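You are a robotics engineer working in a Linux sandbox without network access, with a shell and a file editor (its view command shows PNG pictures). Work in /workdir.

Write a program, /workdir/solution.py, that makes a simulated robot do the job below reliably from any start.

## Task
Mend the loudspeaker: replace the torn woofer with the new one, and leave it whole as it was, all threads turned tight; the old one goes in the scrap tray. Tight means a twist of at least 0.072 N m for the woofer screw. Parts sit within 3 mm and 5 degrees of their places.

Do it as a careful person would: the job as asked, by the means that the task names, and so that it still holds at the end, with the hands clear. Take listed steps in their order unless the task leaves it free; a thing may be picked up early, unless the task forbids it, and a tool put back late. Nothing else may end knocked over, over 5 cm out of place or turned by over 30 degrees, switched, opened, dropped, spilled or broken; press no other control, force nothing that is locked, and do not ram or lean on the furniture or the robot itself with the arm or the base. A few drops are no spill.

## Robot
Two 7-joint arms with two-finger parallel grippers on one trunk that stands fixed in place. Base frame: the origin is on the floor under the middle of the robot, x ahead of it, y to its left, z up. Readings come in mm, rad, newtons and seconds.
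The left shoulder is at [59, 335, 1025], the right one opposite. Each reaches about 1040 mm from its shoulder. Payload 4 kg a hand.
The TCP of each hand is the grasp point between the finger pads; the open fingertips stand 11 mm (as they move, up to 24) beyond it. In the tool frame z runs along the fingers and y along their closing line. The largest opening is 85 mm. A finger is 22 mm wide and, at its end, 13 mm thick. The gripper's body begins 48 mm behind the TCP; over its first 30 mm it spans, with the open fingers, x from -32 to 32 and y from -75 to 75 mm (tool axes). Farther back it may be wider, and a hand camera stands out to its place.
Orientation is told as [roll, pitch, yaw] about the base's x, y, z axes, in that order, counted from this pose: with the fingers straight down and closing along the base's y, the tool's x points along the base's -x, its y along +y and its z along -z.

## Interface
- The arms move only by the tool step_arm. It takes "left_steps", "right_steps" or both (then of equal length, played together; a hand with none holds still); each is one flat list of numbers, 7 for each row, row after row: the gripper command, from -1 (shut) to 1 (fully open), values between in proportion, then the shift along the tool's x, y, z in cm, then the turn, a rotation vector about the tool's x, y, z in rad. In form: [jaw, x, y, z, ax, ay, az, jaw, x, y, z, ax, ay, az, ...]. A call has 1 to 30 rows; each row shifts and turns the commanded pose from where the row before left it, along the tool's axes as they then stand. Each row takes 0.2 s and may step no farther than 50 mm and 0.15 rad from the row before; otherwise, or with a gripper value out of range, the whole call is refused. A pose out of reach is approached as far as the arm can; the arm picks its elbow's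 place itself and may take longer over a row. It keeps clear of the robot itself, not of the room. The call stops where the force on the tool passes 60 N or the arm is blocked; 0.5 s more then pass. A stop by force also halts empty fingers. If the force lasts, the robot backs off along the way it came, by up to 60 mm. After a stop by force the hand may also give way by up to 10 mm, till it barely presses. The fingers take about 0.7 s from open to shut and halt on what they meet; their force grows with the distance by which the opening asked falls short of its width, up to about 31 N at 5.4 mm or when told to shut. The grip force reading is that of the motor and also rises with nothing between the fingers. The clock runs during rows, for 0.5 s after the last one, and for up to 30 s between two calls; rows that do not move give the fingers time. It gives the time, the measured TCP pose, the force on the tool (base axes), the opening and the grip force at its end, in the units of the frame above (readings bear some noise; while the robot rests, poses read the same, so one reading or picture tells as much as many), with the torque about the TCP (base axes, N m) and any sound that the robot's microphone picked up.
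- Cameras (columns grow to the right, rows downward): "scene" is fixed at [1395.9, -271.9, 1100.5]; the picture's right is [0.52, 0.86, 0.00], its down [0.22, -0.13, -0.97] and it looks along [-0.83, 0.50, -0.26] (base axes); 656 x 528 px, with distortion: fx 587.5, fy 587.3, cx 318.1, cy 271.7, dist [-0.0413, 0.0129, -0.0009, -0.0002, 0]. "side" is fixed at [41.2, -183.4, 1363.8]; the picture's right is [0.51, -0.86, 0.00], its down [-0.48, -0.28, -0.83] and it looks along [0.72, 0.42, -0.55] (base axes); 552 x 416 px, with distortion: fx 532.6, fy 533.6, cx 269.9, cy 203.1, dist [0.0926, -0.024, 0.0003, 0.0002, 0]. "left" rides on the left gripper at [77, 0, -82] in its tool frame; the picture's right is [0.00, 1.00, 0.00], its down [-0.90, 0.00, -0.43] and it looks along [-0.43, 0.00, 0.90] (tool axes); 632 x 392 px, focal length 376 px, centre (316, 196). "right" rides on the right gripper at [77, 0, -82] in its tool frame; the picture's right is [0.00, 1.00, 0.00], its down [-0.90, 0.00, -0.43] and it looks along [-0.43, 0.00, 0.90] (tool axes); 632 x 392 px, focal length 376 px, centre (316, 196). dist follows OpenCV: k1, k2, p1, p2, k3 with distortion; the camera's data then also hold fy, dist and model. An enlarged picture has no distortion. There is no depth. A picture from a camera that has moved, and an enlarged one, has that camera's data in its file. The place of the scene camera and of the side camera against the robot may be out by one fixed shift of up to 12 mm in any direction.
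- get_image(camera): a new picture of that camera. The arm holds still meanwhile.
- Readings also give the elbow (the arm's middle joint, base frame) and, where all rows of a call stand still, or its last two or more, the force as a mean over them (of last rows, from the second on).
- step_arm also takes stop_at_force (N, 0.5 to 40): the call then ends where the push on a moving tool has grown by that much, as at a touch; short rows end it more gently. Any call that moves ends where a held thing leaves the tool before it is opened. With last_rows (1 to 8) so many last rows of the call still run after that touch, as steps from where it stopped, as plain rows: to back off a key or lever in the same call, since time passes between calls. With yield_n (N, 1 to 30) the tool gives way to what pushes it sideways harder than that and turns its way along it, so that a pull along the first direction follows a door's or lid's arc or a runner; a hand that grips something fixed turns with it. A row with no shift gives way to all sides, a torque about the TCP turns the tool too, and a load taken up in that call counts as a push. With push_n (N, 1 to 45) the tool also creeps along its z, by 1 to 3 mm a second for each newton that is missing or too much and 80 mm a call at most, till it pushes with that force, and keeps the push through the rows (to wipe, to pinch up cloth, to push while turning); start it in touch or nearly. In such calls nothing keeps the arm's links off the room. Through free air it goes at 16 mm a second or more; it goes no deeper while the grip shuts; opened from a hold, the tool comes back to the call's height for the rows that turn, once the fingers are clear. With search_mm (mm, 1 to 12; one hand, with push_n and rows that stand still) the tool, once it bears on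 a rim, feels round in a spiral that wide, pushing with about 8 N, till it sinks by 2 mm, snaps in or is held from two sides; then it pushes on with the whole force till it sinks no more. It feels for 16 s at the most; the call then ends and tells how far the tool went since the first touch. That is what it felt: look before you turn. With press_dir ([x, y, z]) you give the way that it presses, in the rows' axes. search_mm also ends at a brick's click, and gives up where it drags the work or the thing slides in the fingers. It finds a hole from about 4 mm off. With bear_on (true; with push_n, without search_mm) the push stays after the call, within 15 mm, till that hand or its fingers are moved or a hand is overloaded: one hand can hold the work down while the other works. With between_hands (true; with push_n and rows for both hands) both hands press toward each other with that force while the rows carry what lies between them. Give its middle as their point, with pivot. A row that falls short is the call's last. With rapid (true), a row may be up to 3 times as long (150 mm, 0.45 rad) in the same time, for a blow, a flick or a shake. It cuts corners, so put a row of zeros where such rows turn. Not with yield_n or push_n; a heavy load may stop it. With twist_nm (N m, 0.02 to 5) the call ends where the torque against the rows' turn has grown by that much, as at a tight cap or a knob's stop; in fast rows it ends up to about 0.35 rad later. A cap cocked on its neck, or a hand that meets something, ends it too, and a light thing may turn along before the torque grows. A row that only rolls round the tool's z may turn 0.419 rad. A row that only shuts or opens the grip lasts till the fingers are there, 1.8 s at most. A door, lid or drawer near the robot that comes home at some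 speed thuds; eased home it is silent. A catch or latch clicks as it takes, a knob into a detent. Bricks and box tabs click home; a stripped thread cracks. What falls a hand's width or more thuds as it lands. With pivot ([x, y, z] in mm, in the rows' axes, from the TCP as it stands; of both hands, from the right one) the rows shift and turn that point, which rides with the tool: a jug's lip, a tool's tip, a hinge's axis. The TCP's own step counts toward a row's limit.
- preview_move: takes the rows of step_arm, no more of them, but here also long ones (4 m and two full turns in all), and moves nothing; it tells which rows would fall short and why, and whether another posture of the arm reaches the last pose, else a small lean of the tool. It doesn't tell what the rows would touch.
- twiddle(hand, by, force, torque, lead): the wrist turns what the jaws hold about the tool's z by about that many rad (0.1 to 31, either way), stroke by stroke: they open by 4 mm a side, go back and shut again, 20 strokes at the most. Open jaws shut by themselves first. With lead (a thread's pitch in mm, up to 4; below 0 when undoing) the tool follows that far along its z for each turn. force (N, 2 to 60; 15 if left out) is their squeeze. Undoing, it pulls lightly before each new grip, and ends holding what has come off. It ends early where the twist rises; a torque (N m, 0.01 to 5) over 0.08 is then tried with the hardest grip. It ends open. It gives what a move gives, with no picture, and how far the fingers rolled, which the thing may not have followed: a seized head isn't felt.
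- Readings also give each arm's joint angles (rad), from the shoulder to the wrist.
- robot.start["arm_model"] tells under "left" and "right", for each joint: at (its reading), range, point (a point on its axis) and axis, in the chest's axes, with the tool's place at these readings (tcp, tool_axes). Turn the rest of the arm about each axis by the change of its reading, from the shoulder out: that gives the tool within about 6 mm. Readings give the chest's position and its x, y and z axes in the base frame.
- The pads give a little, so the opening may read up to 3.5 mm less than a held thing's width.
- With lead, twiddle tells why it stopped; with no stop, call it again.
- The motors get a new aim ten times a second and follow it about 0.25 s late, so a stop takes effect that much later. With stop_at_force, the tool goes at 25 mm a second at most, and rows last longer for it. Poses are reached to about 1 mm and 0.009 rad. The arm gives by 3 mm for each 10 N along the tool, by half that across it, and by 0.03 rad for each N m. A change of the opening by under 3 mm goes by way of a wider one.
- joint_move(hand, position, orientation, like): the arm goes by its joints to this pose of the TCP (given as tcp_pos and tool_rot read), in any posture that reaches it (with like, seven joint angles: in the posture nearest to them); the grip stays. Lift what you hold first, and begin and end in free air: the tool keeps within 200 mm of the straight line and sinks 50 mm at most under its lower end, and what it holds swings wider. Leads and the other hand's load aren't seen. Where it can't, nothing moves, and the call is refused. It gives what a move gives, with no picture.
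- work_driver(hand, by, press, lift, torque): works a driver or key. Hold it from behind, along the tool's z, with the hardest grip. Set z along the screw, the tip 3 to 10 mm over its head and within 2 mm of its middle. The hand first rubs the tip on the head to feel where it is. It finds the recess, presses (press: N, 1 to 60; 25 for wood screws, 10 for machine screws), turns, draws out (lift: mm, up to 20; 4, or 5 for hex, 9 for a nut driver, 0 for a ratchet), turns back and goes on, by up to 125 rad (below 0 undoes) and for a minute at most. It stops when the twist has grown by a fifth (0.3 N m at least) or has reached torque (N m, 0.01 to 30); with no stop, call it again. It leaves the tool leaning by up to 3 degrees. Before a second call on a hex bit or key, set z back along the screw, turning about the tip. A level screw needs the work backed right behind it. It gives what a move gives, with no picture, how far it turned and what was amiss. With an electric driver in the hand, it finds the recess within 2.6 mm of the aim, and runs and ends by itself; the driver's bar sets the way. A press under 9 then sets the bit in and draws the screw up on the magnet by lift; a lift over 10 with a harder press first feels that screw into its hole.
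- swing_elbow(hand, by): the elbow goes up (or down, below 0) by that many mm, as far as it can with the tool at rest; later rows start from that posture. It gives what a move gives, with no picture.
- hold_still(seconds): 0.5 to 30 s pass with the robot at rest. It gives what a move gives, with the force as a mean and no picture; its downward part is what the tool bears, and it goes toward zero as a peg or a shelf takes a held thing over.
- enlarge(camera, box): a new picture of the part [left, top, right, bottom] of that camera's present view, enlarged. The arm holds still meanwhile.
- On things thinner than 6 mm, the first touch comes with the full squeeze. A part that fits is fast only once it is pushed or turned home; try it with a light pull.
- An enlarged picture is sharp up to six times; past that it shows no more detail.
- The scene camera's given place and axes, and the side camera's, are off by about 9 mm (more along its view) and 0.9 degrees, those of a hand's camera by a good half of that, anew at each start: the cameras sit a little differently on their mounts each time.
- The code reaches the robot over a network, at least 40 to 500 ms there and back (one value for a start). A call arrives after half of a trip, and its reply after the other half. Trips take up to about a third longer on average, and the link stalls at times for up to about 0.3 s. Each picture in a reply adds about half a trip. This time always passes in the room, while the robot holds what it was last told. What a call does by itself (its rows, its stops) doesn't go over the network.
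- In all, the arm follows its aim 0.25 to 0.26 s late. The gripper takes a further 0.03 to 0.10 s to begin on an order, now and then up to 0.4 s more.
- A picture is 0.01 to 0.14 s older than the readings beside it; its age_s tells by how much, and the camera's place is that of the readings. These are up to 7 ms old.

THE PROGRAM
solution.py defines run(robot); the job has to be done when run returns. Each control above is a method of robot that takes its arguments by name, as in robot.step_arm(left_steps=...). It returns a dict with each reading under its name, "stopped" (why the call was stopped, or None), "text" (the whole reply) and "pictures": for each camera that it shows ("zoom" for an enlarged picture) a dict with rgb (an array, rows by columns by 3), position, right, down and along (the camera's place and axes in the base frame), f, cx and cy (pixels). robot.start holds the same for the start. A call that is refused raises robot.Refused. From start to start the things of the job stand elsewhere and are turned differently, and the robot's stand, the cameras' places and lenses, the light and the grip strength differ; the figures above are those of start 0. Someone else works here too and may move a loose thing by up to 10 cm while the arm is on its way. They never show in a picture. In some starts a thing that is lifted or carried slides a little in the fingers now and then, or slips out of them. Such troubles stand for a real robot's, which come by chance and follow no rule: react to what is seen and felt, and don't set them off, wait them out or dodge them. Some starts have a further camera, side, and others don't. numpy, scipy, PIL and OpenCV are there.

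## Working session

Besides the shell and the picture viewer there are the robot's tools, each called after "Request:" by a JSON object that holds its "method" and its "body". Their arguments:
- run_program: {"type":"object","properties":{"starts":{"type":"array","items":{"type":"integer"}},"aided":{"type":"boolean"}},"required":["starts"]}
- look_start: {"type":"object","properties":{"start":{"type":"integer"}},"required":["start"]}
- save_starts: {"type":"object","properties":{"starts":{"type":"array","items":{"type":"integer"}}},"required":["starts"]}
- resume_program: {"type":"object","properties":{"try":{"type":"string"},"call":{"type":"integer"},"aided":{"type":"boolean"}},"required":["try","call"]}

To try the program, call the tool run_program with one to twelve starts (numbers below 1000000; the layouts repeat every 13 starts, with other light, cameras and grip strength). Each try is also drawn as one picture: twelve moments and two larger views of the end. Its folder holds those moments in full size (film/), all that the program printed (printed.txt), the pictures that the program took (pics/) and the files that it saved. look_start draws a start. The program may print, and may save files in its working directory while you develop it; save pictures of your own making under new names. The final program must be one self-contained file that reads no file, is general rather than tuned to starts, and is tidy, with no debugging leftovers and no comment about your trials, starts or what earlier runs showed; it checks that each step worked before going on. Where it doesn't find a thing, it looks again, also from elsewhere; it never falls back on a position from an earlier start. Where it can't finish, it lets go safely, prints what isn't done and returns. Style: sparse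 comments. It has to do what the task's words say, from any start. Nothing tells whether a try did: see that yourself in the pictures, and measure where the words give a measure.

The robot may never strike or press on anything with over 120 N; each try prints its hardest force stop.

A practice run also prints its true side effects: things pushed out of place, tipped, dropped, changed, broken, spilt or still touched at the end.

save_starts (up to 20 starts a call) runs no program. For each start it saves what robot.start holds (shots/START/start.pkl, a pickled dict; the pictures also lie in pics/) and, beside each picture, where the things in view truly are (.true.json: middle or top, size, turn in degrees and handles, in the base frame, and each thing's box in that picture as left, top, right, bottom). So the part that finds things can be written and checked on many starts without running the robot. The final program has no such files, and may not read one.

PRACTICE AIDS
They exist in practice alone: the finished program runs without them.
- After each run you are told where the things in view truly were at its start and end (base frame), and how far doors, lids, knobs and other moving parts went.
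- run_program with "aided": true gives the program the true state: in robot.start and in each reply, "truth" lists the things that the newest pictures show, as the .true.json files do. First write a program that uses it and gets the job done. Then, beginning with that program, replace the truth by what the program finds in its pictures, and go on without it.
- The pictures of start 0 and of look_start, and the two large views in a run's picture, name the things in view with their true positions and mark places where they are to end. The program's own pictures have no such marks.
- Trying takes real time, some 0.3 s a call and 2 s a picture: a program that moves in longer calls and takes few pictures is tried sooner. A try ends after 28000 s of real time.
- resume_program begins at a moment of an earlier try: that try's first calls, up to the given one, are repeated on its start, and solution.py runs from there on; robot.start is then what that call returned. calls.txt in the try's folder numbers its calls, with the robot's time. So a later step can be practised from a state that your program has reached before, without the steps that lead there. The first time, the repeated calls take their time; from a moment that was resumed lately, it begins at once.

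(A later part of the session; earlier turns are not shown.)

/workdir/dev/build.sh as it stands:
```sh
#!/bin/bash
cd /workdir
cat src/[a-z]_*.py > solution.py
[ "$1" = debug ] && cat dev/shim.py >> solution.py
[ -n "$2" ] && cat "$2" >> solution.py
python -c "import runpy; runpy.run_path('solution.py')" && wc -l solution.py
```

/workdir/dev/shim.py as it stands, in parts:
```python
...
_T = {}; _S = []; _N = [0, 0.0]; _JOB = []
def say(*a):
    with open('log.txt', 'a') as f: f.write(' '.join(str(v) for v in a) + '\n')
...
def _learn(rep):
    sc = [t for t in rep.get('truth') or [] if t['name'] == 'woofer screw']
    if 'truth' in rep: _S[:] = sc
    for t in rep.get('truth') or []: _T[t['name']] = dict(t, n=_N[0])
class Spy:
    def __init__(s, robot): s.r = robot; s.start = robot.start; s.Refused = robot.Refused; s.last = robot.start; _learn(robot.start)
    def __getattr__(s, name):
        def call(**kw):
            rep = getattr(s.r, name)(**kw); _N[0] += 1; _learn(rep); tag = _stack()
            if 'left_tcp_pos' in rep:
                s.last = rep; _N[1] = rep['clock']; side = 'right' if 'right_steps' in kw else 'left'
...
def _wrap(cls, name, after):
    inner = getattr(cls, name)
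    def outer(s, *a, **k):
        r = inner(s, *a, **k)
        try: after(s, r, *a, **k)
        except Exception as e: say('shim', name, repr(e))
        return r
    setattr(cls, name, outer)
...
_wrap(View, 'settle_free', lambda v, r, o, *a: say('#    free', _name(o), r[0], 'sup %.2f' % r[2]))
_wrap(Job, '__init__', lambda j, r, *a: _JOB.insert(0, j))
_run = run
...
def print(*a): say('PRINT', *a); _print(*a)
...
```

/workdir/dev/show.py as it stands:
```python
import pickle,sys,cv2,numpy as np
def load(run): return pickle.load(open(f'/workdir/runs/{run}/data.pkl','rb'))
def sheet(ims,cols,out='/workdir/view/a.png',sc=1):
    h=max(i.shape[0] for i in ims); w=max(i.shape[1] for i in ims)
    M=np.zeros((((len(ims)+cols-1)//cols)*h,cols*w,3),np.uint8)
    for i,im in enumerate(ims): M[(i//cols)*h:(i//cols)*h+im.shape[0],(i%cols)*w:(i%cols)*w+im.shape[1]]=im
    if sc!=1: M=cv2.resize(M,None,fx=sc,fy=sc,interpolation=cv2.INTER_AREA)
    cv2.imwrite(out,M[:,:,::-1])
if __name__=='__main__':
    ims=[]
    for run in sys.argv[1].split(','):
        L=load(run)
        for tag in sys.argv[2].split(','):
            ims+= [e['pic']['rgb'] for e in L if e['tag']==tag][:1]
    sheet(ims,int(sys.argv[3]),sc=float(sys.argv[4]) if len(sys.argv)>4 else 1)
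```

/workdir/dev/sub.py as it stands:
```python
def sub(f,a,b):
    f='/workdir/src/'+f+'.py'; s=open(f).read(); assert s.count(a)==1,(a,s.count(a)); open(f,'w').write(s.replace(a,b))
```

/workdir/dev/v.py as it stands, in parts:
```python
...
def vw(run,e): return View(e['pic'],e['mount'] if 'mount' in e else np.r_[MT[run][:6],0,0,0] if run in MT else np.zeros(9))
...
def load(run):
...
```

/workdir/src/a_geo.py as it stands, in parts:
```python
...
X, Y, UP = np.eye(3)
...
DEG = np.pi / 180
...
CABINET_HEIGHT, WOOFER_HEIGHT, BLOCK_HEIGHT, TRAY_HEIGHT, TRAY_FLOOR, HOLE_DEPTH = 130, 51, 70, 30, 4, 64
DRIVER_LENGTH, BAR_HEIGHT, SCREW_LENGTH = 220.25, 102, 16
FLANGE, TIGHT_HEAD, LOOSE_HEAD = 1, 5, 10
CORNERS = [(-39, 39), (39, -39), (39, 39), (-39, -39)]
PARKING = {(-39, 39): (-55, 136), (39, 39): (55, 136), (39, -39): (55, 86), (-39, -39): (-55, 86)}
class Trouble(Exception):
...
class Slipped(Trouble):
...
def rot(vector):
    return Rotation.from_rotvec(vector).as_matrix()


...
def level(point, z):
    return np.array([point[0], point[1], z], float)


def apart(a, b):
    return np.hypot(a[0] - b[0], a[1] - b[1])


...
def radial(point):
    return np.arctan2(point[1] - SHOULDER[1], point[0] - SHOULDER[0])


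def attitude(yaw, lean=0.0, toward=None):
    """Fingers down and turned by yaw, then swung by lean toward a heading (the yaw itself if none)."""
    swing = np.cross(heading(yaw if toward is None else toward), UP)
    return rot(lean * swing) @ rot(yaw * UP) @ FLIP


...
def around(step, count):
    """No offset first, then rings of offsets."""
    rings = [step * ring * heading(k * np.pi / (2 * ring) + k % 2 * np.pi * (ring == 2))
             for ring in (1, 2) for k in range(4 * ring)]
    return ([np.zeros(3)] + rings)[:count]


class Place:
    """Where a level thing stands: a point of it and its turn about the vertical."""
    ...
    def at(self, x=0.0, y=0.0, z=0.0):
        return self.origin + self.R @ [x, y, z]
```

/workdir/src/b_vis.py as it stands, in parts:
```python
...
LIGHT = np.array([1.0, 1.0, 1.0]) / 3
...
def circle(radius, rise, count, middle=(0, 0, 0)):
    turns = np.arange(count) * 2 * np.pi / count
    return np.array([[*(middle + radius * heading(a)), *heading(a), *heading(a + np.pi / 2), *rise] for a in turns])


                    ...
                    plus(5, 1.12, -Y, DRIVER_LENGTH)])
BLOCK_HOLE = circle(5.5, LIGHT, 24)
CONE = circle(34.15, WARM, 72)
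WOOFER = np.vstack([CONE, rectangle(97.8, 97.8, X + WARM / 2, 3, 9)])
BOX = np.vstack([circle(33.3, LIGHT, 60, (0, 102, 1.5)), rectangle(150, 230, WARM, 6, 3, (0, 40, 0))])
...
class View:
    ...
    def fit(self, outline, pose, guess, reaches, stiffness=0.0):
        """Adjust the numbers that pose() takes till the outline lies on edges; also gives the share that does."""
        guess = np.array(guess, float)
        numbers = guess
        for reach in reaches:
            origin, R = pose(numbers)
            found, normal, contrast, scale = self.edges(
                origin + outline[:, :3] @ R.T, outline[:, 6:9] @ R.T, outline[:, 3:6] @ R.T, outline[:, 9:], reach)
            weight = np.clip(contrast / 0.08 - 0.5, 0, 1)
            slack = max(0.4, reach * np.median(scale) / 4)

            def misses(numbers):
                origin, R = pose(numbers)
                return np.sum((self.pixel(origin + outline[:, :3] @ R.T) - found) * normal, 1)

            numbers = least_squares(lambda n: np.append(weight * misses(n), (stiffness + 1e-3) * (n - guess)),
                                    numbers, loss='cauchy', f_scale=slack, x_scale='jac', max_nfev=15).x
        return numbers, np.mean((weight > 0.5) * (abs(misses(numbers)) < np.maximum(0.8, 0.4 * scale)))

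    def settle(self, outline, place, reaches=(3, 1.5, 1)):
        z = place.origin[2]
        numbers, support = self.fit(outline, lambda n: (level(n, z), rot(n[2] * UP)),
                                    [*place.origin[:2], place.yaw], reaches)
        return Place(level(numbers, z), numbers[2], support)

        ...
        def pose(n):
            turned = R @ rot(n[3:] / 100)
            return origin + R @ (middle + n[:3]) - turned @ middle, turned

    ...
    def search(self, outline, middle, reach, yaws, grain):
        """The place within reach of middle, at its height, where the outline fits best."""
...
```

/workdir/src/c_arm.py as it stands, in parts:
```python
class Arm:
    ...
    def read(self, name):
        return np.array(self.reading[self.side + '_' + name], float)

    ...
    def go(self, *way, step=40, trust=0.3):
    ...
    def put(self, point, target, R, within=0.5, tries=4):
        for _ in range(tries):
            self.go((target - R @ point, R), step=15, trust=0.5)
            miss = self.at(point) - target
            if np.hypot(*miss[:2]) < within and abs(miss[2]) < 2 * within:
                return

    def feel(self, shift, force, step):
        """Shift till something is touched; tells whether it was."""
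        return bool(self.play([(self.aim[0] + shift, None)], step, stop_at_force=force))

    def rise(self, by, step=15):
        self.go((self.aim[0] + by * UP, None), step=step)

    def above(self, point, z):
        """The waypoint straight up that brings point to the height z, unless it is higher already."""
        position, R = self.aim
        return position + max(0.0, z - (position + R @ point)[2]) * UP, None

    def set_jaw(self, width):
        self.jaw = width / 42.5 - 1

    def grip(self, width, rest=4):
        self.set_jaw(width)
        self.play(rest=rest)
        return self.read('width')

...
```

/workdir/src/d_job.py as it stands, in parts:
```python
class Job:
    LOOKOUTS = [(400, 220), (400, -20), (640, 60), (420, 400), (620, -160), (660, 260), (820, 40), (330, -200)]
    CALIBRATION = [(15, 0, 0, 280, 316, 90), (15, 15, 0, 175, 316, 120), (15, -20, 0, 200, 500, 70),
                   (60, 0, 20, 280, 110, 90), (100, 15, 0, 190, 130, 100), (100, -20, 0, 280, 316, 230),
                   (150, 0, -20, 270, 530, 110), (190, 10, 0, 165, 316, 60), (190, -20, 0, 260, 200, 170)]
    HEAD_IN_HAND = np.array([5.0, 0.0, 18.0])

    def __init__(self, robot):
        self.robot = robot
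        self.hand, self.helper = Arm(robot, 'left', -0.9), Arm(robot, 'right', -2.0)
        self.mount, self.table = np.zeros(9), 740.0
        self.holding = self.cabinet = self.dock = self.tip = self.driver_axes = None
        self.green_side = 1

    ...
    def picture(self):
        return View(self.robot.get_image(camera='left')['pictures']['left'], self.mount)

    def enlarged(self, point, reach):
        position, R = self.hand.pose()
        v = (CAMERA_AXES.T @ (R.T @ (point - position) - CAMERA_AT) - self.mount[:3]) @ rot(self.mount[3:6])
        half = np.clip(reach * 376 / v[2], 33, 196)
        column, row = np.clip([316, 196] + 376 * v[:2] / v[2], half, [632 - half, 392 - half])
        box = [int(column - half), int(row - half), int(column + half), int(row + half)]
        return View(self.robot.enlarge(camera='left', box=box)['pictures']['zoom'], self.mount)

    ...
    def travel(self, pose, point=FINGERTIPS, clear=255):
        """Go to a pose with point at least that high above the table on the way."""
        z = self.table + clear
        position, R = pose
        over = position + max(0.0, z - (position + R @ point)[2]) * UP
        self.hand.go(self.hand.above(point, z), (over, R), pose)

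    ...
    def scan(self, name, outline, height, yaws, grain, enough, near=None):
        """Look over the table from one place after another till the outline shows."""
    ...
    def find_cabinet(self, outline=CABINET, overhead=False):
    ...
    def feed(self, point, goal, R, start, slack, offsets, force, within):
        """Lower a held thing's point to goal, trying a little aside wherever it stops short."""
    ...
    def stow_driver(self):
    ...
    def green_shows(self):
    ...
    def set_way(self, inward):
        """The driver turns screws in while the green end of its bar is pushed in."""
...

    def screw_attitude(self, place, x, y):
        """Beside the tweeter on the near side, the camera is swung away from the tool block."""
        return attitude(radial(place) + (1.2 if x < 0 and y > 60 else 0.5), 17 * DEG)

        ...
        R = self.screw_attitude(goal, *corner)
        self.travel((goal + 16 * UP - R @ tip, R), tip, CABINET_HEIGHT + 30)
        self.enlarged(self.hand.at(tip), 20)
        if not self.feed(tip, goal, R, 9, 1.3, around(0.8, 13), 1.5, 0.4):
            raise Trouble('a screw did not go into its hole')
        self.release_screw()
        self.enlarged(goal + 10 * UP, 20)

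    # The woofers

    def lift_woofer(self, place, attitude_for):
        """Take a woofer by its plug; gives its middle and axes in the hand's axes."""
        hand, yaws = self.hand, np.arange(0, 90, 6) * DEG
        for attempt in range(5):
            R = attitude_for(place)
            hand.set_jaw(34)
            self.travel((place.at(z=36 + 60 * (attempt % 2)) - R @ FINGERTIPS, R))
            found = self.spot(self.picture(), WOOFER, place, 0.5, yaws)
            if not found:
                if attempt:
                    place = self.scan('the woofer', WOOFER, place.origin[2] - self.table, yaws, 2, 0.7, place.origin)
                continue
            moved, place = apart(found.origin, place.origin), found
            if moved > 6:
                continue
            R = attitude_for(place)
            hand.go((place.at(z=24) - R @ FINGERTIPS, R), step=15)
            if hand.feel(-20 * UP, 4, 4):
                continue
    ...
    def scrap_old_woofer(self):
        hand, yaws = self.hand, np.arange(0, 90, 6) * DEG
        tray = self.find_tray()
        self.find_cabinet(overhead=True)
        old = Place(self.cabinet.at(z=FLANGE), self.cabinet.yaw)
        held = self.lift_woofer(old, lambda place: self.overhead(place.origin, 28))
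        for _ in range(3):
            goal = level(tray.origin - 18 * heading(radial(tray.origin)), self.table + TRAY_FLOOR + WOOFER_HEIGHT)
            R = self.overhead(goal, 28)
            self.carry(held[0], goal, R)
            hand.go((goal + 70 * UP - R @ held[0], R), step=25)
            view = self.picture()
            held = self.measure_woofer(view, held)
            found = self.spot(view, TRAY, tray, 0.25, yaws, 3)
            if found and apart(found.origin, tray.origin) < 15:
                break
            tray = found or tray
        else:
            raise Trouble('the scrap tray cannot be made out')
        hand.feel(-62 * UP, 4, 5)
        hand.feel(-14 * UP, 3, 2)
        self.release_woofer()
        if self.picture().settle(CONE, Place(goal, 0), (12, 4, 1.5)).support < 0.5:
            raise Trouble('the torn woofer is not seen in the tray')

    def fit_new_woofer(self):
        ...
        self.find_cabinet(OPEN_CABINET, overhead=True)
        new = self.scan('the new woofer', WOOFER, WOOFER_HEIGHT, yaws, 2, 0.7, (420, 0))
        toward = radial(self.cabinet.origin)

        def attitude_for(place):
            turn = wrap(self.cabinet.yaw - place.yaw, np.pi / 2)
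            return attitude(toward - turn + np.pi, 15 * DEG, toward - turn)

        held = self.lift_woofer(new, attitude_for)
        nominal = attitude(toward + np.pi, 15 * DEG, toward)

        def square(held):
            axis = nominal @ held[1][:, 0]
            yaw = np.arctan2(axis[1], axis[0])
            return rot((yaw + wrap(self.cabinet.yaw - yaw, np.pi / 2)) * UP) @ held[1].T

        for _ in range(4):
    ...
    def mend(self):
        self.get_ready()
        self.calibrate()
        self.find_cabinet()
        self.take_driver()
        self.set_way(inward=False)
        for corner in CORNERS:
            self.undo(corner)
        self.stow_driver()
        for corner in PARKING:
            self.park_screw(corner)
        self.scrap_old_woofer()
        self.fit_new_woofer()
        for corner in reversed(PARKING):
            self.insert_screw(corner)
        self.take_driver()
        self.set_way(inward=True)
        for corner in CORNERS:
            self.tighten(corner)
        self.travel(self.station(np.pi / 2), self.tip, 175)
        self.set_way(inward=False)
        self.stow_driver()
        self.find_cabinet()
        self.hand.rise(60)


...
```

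```bash
cd /workdir && python - <<'E'
exec(open('dev/sub.py').read())
sub('b_vis','BLOCK_HOLE = circle(5.5, LIGHT, 24)\n','BLOCK_HOLE = circle(5.5, LIGHT, 24)\nSCREW_HEAD = circle(2.85, LIGHT, 32)\n')
s=open('src/d_job.py').read()
a=s.index('    def screw_attitude'); b=s.index('    # The woofers')
s=s[:a]+'''    def screw_attitude(self, head):
        """Beside the tweeter on the near side, the camera is swung away from the tool block."""
        x, y, _ = self.cabinet.local(head)
        return attitude(radial(head) + (1.2 if x < 0 and y > 60 else 0.5), 17 * DEG)

    def see_head(self, head, reach=6):
        """The top of an upright screw, if one shows within reach of that place."""
        found = self.enlarged(head, 14 + reach).search(SCREW_HEAD, head, reach, [0], 0.15)
        return found.origin if found.support > 0.5 else None

    def pick_screw(self, spot):
        """Take the upright screw whose top is near that spot of the cabinet; gives its tip in the hand's axes."""
        hand = self.hand
        for attempt in range(4):
            hand.set_jaw(24)
            self.find_cabinet()
            head = self.cabinet.at(*spot)
            R = self.screw_attitude(head)
            self.travel((head + 14 * UP - R @ self.HEAD_IN_HAND, R), clear=CABINET_HEIGHT + 45)
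            head = self.see_head(head, 6 + 3 * attempt)
            if head is None:
                continue
            hand.put(self.HEAD_IN_HAND, head + 10 * UP, R, 1.5, 2)
            if hand.feel(-8 * UP, 3, 3):
                continue
            hand.put(self.HEAD_IN_HAND, head, R, 0.7)
            if 7.5 < hand.grip(0) < 10.5:
                self.holding = 'screw'
                position, R = hand.pose()
                tip = R.T @ (head - SCREW_LENGTH * UP - position) * [1, 0, 1]
                if not hand.feel(12 * UP, 6, 3):
                    hand.go(hand.above(tip, self.cabinet.origin[2] + 22), step=15)
                    return tip
            self.release_screw()
        raise Trouble('a screw could not be picked up')

    def carry_screw(self, tip, goal):
        """Bring the screw's tip over goal; gives the tip as it sits in the hand there."""
        hand, R = self.hand, self.screw_attitude(goal)
        self.travel((level(goal, self.cabinet.origin[2] + 8) - R @ tip, R), tip, CABINET_HEIGHT + 22)
        expected = hand.at(tip) + SCREW_LENGTH * UP
        head = self.see_head(expected)
        if head is None or hand.read('width') < 3:
            raise Slipped('the screw is not in the hand as it should be')
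        return tip

    def release_screw(self):
        self.hand.grip(24)
        self.holding = None
        self.hand.rise(14, 7)

    def park_screw(self, corner):
        """Stand the undone screw on the cabinet, beside the tweeter; gives the spot of its top."""
        hand = self.hand
        tip = self.pick_screw((*corner, LOOSE_HEAD))
        spot = self.cabinet.at(*PARKING[corner])
        tip = self.carry_screw(tip, spot)
        hand.put(tip, spot + 2 * UP, self.screw_attitude(spot), 1.5, 2)
        hand.feel(-4 * UP, 1.5, 0.7)
        self.release_screw()
        head = self.see_head(spot + SCREW_LENGTH * UP)
        if head is None:
            raise Slipped('the screw did not stay upright')
        return self.cabinet.local(head)

    def insert_screw(self, spot, corner):
        for _ in range(3):
            tip = self.pick_screw(spot)
            goal = self.cabinet.at(*corner, LOOSE_HEAD - SCREW_LENGTH)
            tip = self.carry_screw(tip, goal)
            if not self.feed(tip, goal, self.screw_attitude(goal), 9, 1.5, around(0.8, 13), 1.5, 0.4):
                raise Trouble('a screw did not go into its hole')
            self.release_screw()
            head = self.see_head(goal + SCREW_LENGTH * UP)
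            if head is not None and apart(head, goal) < 1.8:
                return
            spot = (*corner, LOOSE_HEAD + 3)
        raise Trouble('a screw does not sit in its hole')

'''+s[b:]
open('src/d_job.py','w').write(s)
sub('d_job','HEAD_IN_HAND = np.array([5.0, 0.0, 18.0])','HEAD_IN_HAND = np.array([4.5, 0.0, 17.5])')
sub('a_geo','''        return self.origin + self.R @ [x, y, z]
''','''        return self.origin + self.R @ [x, y, z]

    def local(self, point):
        return self.R.T @ (point - self.origin)
''')
sub('d_job','''        for corner in PARKING:
            self.park_screw(corner)
''','''        parked = [self.park_screw(corner) for corner in PARKING]
''')
sub('d_job','''        for corner in reversed(PARKING):
            self.insert_screw(corner)
''','''        for corner in reversed(PARKING):
            self.insert_screw(parked.pop(), corner)
''')
sub('d_job','def lift_woofer(self, place, attitude_for):','def lift_woofer(self, outline, place, attitude_for):')
sub('d_job','found = self.spot(self.picture(), WOOFER, place, 0.5, yaws)','found = self.spot(self.picture(), outline, place, 0.45, yaws)')
sub('d_job',"place = self.scan('the woofer', WOOFER,","place = self.scan('the woofer', outline,")
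sub('d_job','held = self.lift_woofer(old, lambda','held = self.lift_woofer(CONE, old, lambda')
sub('d_job','held = self.lift_woofer(new, attitude_for)','held = self.lift_woofer(WOOFER, new, attitude_for)')
sub('b_vis','numbers, loss=','numbers, loss=')
s=open('dev/shim.py').read()
s=s.replace("""    for t in rep.get('truth') or []: _T[t['name']] = dict(t, n=_N[0])
""","""    for t in rep.get('truth') or []:
        o = _T.get(t['name']); j = _JOB[0] if _JOB else None
        if o and 'centre' in t and t['name'] in ('spare loudspeaker', 'tool block', 'scrap tray', 'cross screwdriver', 'leaflet', 'screw stand', 'new woofer', 'torn woofer', 'electric cross screwdriver') and 'centre' in o:
            d = np.array(t['centre']) - o['centre']; held = j and j.holding and j.holding in t['name'] and t['name'] != 'cross screwdriver'
            if (np.linalg.norm(d) > 1.5 or abs(t['tilt'] - o['tilt']) > 2) and not held and 'woofer' + 'x' not in t['name']: say('#MOVED', t['name'], t['centre'], d, t['yaw'], 'tilt', t['tilt'], 'since', o['n'])
        _T[t['name']] = dict(t, n=_N[0])
""")
s=s.replace("_wrap(Job, '__init__'","""def _head(j, r, head, *a):
    t = min(_S, key=lambda t: np.linalg.norm(t['centre'] - head)) if _S else None
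    say('# head', None if r is None else (r - head)[:2], 'true', t and (t['centre'] - head + 8 * UP, t['tilt']))
_wrap(Job, 'see_head', _head)
_wrap(Job, '__init__'""")
open('dev/shim.py','w').write(s)
E
grep -n "def settle" -A6 src/b_vis.py | head -12; dev/build.sh debug
```

```text
126:    def settle(self, outline, place, reaches=(3, 1.5, 1)):
127-        z = place.origin[2]
128-        numbers, support = self.fit(outline, lambda n: (level(n, z), rot(n[2] * UP)),
129-                                    [*place.origin[:2], place.yaw], reaches)
130-        return Place(level(numbers, z), numbers[2], support)
131-
132:    def settle_free(self, outline, origin, R, reaches, stiffness):
133-        """As settle, for a thing that may also be tilted, higher or lower."""
134-        middle = outline[:, :3].mean(0)
135-
136-        def pose(n):
137-            turned = R @ rot(n[3:] / 100)
979 solution.py
```

```bash
cd /workdir && python - <<'E'
exec(open('dev/sub.py').read())
sub('b_vis','''        z = place.origin[2]
        numbers, support = self.fit(outline, lambda n: (level(n, z), rot(n[2] * UP)),
                                    [*place.origin[:2], place.yaw], reaches)
        return Place(level(numbers, z), numbers[2], support)
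''','''        """Shift a level outline onto the edges, and turn it too unless it is round."""
        turns = float(np.ptp(np.linalg.norm(outline[:, :2], axis=1)) > 0.1)

        def pose(n):
            return place.origin + level(n, 0), rot((place.yaw + turns * n[2]) * UP)

        numbers, support = self.fit(outline, pose, np.zeros(3), reaches)
        return Place(pose(numbers)[0], place.yaw + turns * numbers[2], support)
''')
sub('d_job','''    def lift_woofer(self, outline, place, attitude_for):
        """Take a woofer by its plug; gives its middle and axes in the hand's axes."""
        hand, yaws = self.hand, np.arange(0, 90, 6) * DEG
''','''    def lift_woofer(self, outline, place, yaws, attitude_for):
        """Take a woofer by its plug; gives its middle and axes in the hand's axes."""
        hand = self.hand
''')
sub('d_job','self.lift_woofer(CONE, old, lambda','self.lift_woofer(CONE, old, [old.yaw], lambda')
sub('d_job','self.lift_woofer(WOOFER, new, attitude_for)','self.lift_woofer(WOOFER, new, yaws, attitude_for)')
sub('d_job','''        self.set_way(inward=False)
        for corner in CORNERS:
            self.undo''','''        was_inward = not self.green_shows()
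        self.set_way(inward=False)
        for corner in CORNERS:
            self.undo''')
sub('d_job','''        self.set_way(inward=False)
        self.stow_driver()''','''        self.set_way(was_inward)
        self.stow_driver()''')
E
dev/build.sh debug; cat > /tmp/a.py <<'E'
exec(open('/workdir/dev/v.py').read())
for run in ('021_start0','021_start1'):
  for e in load(run):
    if e['tag']=='scrap_old_woofer/lift_woofer':
        c=Place(*e['cabinet']); p=vw('',e).settle(CONE,Place(c.at(z=1),c.yaw),(4,1.5,1)); print(p.origin-c.origin,p.yaw,p.support)
E
python /tmp/a.py
```

```text
984 solution.py
[0.22 0.32 1.  ] 0.034474341396421346 0.6944444444444444
[ 0.13 -0.05  1.  ] 0.034474341396421346 0.8611111111111112
[0.33 0.74 1.  ] 0.02722053775102455 0.6944444444444444
[0.5 0.3 1. ] 0.02722053775102455 0.7083333333333334
```

Request:
{"method": "run_program", "body": {"starts": [27,28,29,30,31,32], "aided": true}}

```text
start 27: the program ran to its end; ended at 656 s after 389 calls; force stops 0; side effects: speaker tools power is still touched; picture: runs/024_start27/film.png
truly, at the start (base frame, mm): spare loudspeaker middle [634.0, 93.0, 806.0], turned 2.0 degrees; new woofer middle [437.0, -4.0, 773.0], turned 90.0 degrees; woofer screw middle [597.0, 13.0, 867.0], turned 2.0 degrees; woofer screw middle [595.0, 91.0, 867.0], turned 2.0 degrees; woofer screw middle [675.0, 15.0, 867.0], turned 2.0 degrees; woofer screw middle [673.0, 93.0, 867.0], turned 2.0 degrees; torn woofer middle [635.0, 53.0, 853.0], turned 2.0 degrees; scrap tray top [835.0, 25.0, 744.0], turned 0.0 degrees; electric cross screwdriver middle [362.0, 232.0, 899.0], turned 5.0 degrees; cross screwdriver middle [445.0, 238.0, 841.0], turned 5.0 degrees; way bar (green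 end pushed in: it drives in; red: o middle [361.0, 237.0, 848.0], slid to -5.0 (shut -5.0, open 5.0); electric cross screwdriver shaft middle [362.0, 231.0, 795.0], turned to -0.0 degrees (shut 0.0, open 360.0); tool block middle [404.0, 235.0, 775.0], turned 5.0 degrees
truly, at the end (base frame, mm): spare loudspeaker middle [634.0, 93.0, 806.0], turned 2.0 degrees; new woofer middle [635.0, 53.0, 853.0], turned 91.0 degrees; woofer screw middle [597.0, 13.0, 872.0], turned -15.0 degrees; woofer screw middle [595.0, 91.0, 872.0], turned -100.0 degrees; woofer screw middle [675.0, 15.0, 872.0], turned 148.0 degrees; woofer screw middle [673.0, 93.0, 872.0], turned 20.0 degrees; torn woofer middle [818.0, 32.0, 777.0], turned 6.0 degrees; scrap tray top [835.0, 25.0, 744.0], turned 0.0 degrees; electric cross screwdriver middle [594.0, 90.0, 1037.0], turned -170.0 degrees; way bar (green end pushed in: it drives in; red: o middle [593.0, 95.0, 986.0], slid to 5.0 (shut -5.0, open 5.0); electric cross screwdriver shaft middle [594.0, 90.0, 933.0], turned to 15912.3 degrees (shut 0.0, open 360.0); cross screwdriver middle [446.0, 238.0, 841.0], turned 5.0 degrees; tool block middle [404.0, 235.0, 775.0], turned 5.0 degrees; scrap tray middle [835.0, 25.0, 755.0], turned 0.0 degrees; screw stand middle [855.0, 183.0, 746.0], turned -7.0 degrees; leaflet middle [816.0, 370.0, 873.0], turned -6.0 degrees
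truly, parts that move: way bar (green end pushed in: it drives in; red: o slides from -5 (shut) to 5 (open) mm: -5 at the start, -5 to 5 on the way, 5 at the end; electric cross screwdriver shaft turns from 0 (shut) to 360 (open) degrees: -0 at the start, -0 to 15912.3 on the way, 15912.3 at the end
not done: the bit did not go into a screw

start 28: the program ran to its end; ended at 723 s after 421 calls; force stops 0; side effects: none; picture: runs/024_start28/film.png
truly, at the start (base frame, mm): spare loudspeaker middle [627.0, 62.0, 806.0], turned 3.0 degrees; new woofer middle [450.0, 13.0, 773.0], turned 150.0 degrees; woofer screw middle [593.0, -19.0, 867.0], turned 3.0 degrees; woofer screw middle [589.0, 58.0, 867.0], turned 3.0 degrees; woofer screw middle [671.0, -15.0, 867.0], turned 3.0 degrees; woofer screw middle [666.0, 63.0, 867.0], turned 3.0 degrees; torn woofer middle [630.0, 22.0, 853.0], turned 3.0 degrees; scrap tray top [835.0, 25.0, 744.0], turned 0.0 degrees; cross screwdriver middle [423.0, 211.0, 841.0], turned 34.0 degrees; electric cross screwdriver middle [353.0, 166.0, 899.0], turned 34.0 degrees; tool block middle [388.0, 188.0, 775.0], turned 34.0 degrees
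truly, at the end (base frame, mm): spare loudspeaker middle [623.0, 63.0, 806.0], turned 1.0 degrees; new woofer middle [624.0, 23.0, 853.0], turned -179.0 degrees; woofer screw middle [584.0, -16.0, 867.0], turned -126.0 degrees; woofer screw middle [584.0, 62.0, 867.0], turned 67.0 degrees; woofer screw middle [662.0, -15.0, 867.0], turned -130.0 degrees; woofer screw middle [662.0, 63.0, 867.0], turned -51.0 degrees; torn woofer middle [819.0, 33.0, 777.0], turned 10.0 degrees; scrap tray top [835.0, 25.0, 744.0], turned 0.0 degrees; cross screwdriver middle [422.0, 211.0, 841.0], turned 33.0 degrees; electric cross screwdriver middle [355.0, 165.0, 899.0], turned 33.0 degrees; tool block middle [388.0, 189.0, 775.0], turned 33.0 degrees; scrap tray middle [835.0, 25.0, 755.0], turned 0.0 degrees
truly, parts that move: way bar (green end pushed in: it drives in; red: o slides from -5 (shut) to 5 (open) mm: -5 at the start, -5 to 5 on the way, -5 at the end; electric cross screwdriver shaft turns from 0 (shut) to 360 (open) degrees: -0 at the start, -0 to 16023.8 on the way, 6802.5 at the end
done

start 29: the program ran to its end; ended at 742 s after 412 calls; force stops 0; side effects: speaker tools power is still touched; picture: runs/024_start29/film.png
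truly, at the start (base frame, mm): spare loudspeaker middle [682.0, 142.0, 806.0], turned 0.0 degrees; new woofer middle [503.0, 65.0, 773.0], turned -152.0 degrees; woofer screw middle [643.0, 63.0, 867.0], turned 0.0 degrees; woofer screw middle [643.0, 141.0, 867.0], turned 0.0 degrees; woofer screw middle [721.0, 63.0, 867.0], turned 0.0 degrees; woofer screw middle [721.0, 141.0, 867.0], turned 0.0 degrees; torn woofer middle [682.0, 102.0, 853.0], turned 0.0 degrees; scrap tray top [885.0, 75.0, 744.0], turned 0.0 degrees; electric cross screwdriver middle [439.0, 231.0, 899.0], turned 22.0 degrees; way bar (green end pushed in: it drives in; red: o middle [438.0, 236.0, 848.0], slid to -5.0 (shut -5.0, open 5.0); cross screwdriver middle [517.0, 261.0, 841.0], turned 22.0 degrees; tool block middle [479.0, 246.0, 775.0], turned 22.0 degrees
truly, at the end (base frame, mm): spare loudspeaker middle [682.0, 142.0, 806.0], turned 0.0 degrees; new woofer middle [682.0, 102.0, 853.0], turned 180.0 degrees; woofer screw middle [642.0, 64.0, 872.0], turned 53.0 degrees; woofer screw middle [643.0, 142.0, 867.0], turned -27.0 degrees; woofer screw middle [720.0, 63.0, 872.0], turned 24.0 degrees; woofer screw middle [720.0, 141.0, 872.0], turned 114.0 degrees; torn woofer middle [869.0, 80.0, 777.0], turned 2.0 degrees; scrap tray top [885.0, 75.0, 744.0], turned 0.0 degrees; electric cross screwdriver middle [719.0, 59.0, 1034.0], turned -168.0 degrees; way bar (green end pushed in: it drives in; red: o middle [718.0, 63.0, 983.0], slid to 5.0 (shut -5.0, open 5.0); electric cross screwdriver shaft middle [719.0, 58.0, 930.0], turned to 8777.8 degrees (shut 0.0, open 360.0); cross screwdriver middle [517.0, 262.0, 841.0], turned 22.0 degrees; scrap tray middle [885.0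, 75.0, 755.0], turned 0.0 degrees; screw stand middle [904.0, 243.0, 746.0], turned 24.0 degrees; tool block middle [479.0, 246.0, 775.0], turned 22.0 degrees
truly, parts that move: way bar (green end pushed in: it drives in; red: o slides from -5 (shut) to 5 (open) mm: -5 at the start, -5 to 5 on the way, 5 at the end; electric cross screwdriver shaft turns from 0 (shut) to 360 (open) degrees: -0 at the start, -0 to 15913.8 on the way, 8777.8 at the end
not done: the bit did not go into a screw

start 30: the program ran to its end; ended at 609 s after 413 calls; force stops 0; side effects: speaker tools power is still touched; picture: runs/024_start30/film.png
truly, at the start (base frame, mm): spare loudspeaker middle [633.0, 41.0, 806.0], turned -10.0 degrees; new woofer middle [409.0, -37.0, 773.0], turned -136.0 degrees; woofer screw middle [581.0, -30.0, 867.0], turned -10.0 degrees; woofer screw middle [658.0, -43.0, 867.0], turned -10.0 degrees; woofer screw middle [671.0, 34.0, 867.0], turned -10.0 degrees; torn woofer middle [626.0, 2.0, 853.0], turned -10.0 degrees; scrap tray top [835.0, -25.0, 744.0], turned 0.0 degrees; electric cross screwdriver middle [380.0, 166.0, 899.0], turned -2.0 degrees; cross screwdriver middle [463.0, 161.0, 841.0], turned -2.0 degrees; way bar (green end pushed in: it drives in; red: o middle [380.0, 170.0, 848.0], slid to -5.0 (shut -5.0, open 5.0); electric cross screwdriver shaft middle [380.0, 165.0, 795.0], turned to -0.0 degrees (shut 0.0, open 360.0); tool block middle [422.0, 163.0, 775.0], turned -2.0 degrees
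truly, at the end (base frame, mm): spare loudspeaker middle [629.0, 42.0, 806.0], turned -12.0 degrees; new woofer middle [621.0, 3.0, 853.0], turned -102.0 degrees; woofer screw middle [575.0, -27.0, 872.0], turned 166.0 degrees; woofer screw middle [591.0, 49.0, 867.0], turned 137.0 degrees; woofer screw middle [651.0, -43.0, 867.0], turned 12.0 degrees; woofer screw middle [667.0, 33.0, 872.0], turned 59.0 degrees; torn woofer middle [817.0, -19.0, 777.0], turned -4.0 degrees; scrap tray top [835.0, -25.0, 744.0], turned 0.0 degrees; electric cross screwdriver middle [666.0, 33.0, 1033.0], turned -172.0 degrees; way bar (green end pushed in: it drives in; red: o middle [667.0, 38.0, 982.0], slid to 5.0 (shut -5.0, open 5.0); electric cross screwdriver shaft middle [669.0, 32.0, 929.0], turned to 10525.8 degrees (shut 0.0, open 360.0); cross screwdriver middle [463.0, 162.0, 841.0], turned -2.0 degrees; screw stand middle [807.0, 106.0, 746.0], turned -2.0 degrees; scrap tray middle [835.0, -25.0, 755.0], turned 0.0 degrees; tool block middle [422.0, 163.0, 775.0], turned -2.0 degrees; leaflet middle [820.0, 363.0, 873.0], turned 14.0 degrees
truly, parts that move: way bar (green end pushed in: it drives in; red: o slides from -5 (shut) to 5 (open) mm: -5 at the start, -5 to 5 on the way, 5 at the end; electric cross screwdriver shaft turns from 0 (shut) to 360 (open) degrees: -0 at the start, -0 to 15202.1 on the way, 10525.8 at the end
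not done: the bit did not go into a screw

start 31: the program ran to its end; ended at 22 s after 12 calls; force stops 0; side effects: none; picture: runs/024_start31/film.png
truly, at the start (base frame, mm): spare loudspeaker middle [567.0, -24.0, 806.0], turned -2.0 degrees; new woofer middle [325.0, -67.0, 773.0], turned -56.0 degrees; woofer screw middle [526.0, -102.0, 867.0], turned -2.0 degrees; woofer screw middle [528.0, -24.0, 867.0], turned -2.0 degrees; woofer screw middle [604.0, -105.0, 867.0], turned -2.0 degrees; woofer screw middle [606.0, -27.0, 867.0], turned -2.0 degrees; torn woofer middle [566.0, -64.0, 853.0], turned -2.0 degrees; scrap tray top [785.0, -75.0, 744.0], turned 0.0 degrees; electric cross screwdriver middle [302.0, 128.0, 899.0], turned -22.0 degrees; cross screwdriver middle [379.0, 96.0, 841.0], turned -22.0 degrees; way bar (green end pushed in: it drives in; red: o middle [304.0, 133.0, 848.0], slid to -5.0 (shut -5.0, open 5.0); electric cross screwdriver shaft middle [302.0, 128.0, 795.0], turned to -0.0 degrees (shut 0.0, open 360.0); tool block middle [341.0, 112.0, 775.0], turned -22.0 degrees; leaflet middle [692.0, 236.0, 873.0], turned -7.0 degrees
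truly, at the end (base frame, mm): spare loudspeaker middle [567.0, -24.0, 806.0], turned -2.0 degrees; new woofer middle [325.0, -67.0, 773.0], turned -56.0 degrees; woofer screw middle [526.0, -102.0, 867.0], turned -2.0 degrees; woofer screw middle [528.0, -24.0, 867.0], turned -2.0 degrees; woofer screw middle [604.0, -105.0, 867.0], turned -2.0 degrees; woofer screw middle [606.0, -27.0, 867.0], turned -2.0 degrees; torn woofer middle [566.0, -64.0, 853.0], turned -2.0 degrees; scrap tray top [785.0, -75.0, 744.0], turned 0.0 degrees; leaflet middle [692.0, 236.0, 873.0], turned -7.0 degrees; cross screwdriver middle [379.0, 96.0, 841.0], turned -22.0 degrees
truly, parts that move: way bar (green end pushed in: it drives in; red: o slides from -5 (shut) to 5 (open) mm: -5 at the start, -5 to -5 on the way, -5 at the end; electric cross screwdriver shaft turns from 0 (shut) to 360 (open) degrees: -0 at the start, -0 to -0 on the way, -0 at the end
not done: the left arm did not get there: out of reach

start 32: the program ran to its end; ended at 643 s after 387 calls; force stops 0; side effects: none; picture: runs/024_start32/film.png
truly, at the start (base frame, mm): spare loudspeaker middle [639.0, 80.0, 806.0], turned 0.0 degrees; new woofer middle [441.0, 21.0, 773.0], turned -177.0 degrees; woofer screw middle [600.0, 1.0, 867.0], turned 0.0 degrees; woofer screw middle [600.0, 79.0, 867.0], turned 0.0 degrees; woofer screw middle [678.0, 1.0, 867.0], turned 0.0 degrees; woofer screw middle [678.0, 79.0, 867.0], turned 0.0 degrees; torn woofer middle [639.0, 40.0, 853.0], turned 0.0 degrees; scrap tray top [835.0, 25.0, 744.0], turned 0.0 degrees; electric cross screwdriver middle [379.0, 214.0, 899.0], turned -16.0 degrees; cross screwdriver middle [459.0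, 191.0, 841.0], turned -16.0 degrees; way bar (green end pushed in: it drives in; red: o middle [380.0, 219.0, 848.0], slid to -5.0 (shut -5.0, open 5.0); electric cross screwdriver shaft middle [378.0, 214.0, 795.0], turned to -0.0 degrees (shut 0.0, open 360.0); tool block middle [419.0, 202.0, 775.0], turned -16.0 degrees
truly, at the end (base frame, mm): spare loudspeaker middle [635.0, 82.0, 806.0], turned -2.0 degrees; new woofer middle [634.0, 43.0, 853.0], turned 178.0 degrees; woofer screw middle [593.0, 5.0, 867.0], turned -106.0 degrees; woofer screw middle [596.0, 83.0, 867.0], turned -9.0 degrees; woofer screw middle [671.0, 2.0, 867.0], turned 136.0 degrees; woofer screw middle [674.0, 80.0, 867.0], turned -163.0 degrees; torn woofer middle [819.0, 31.0, 777.0], turned 2.0 degrees; scrap tray top [835.0, 25.0, 744.0], turned 0.0 degrees; cross screwdriver middle [459.0, 191.0, 841.0], turned -16.0 degrees; electric cross screwdriver middle [378.0, 211.0, 899.0], turned -16.0 degrees; way bar (green end pushed in: it drives in; red: o middle [379.0, 217.0, 849.0], slid to -5.0 (shut -5.0, open 5.0); tool block middle [419.0, 202.0, 775.0], turned -16.0 degrees; electric cross screwdriver shaft middle [378.0, 213.0, 795.0], turned to 5830.5 degrees (shut 0.0, open 360.0); scrap tray middle [835.0, 25.0, 755.0], turned 0.0 degrees; screw stand middle [828.0, 234.0, 746.0], turned 18.0 degrees; leaflet middle [731.0, 419.0, 873.0], turned -9.0 degrees
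truly, parts that move: way bar (green end pushed in: it drives in; red: o slides from -5 (shut) to 5 (open) mm: -5 at the start, -5 to 5 on the way, -5 at the end; electric cross screwdriver shaft turns from 0 (shut) to 360 (open) degrees: -0 at the start, -0.3 to 14999 on the way, 5830.5 at the end
done
```

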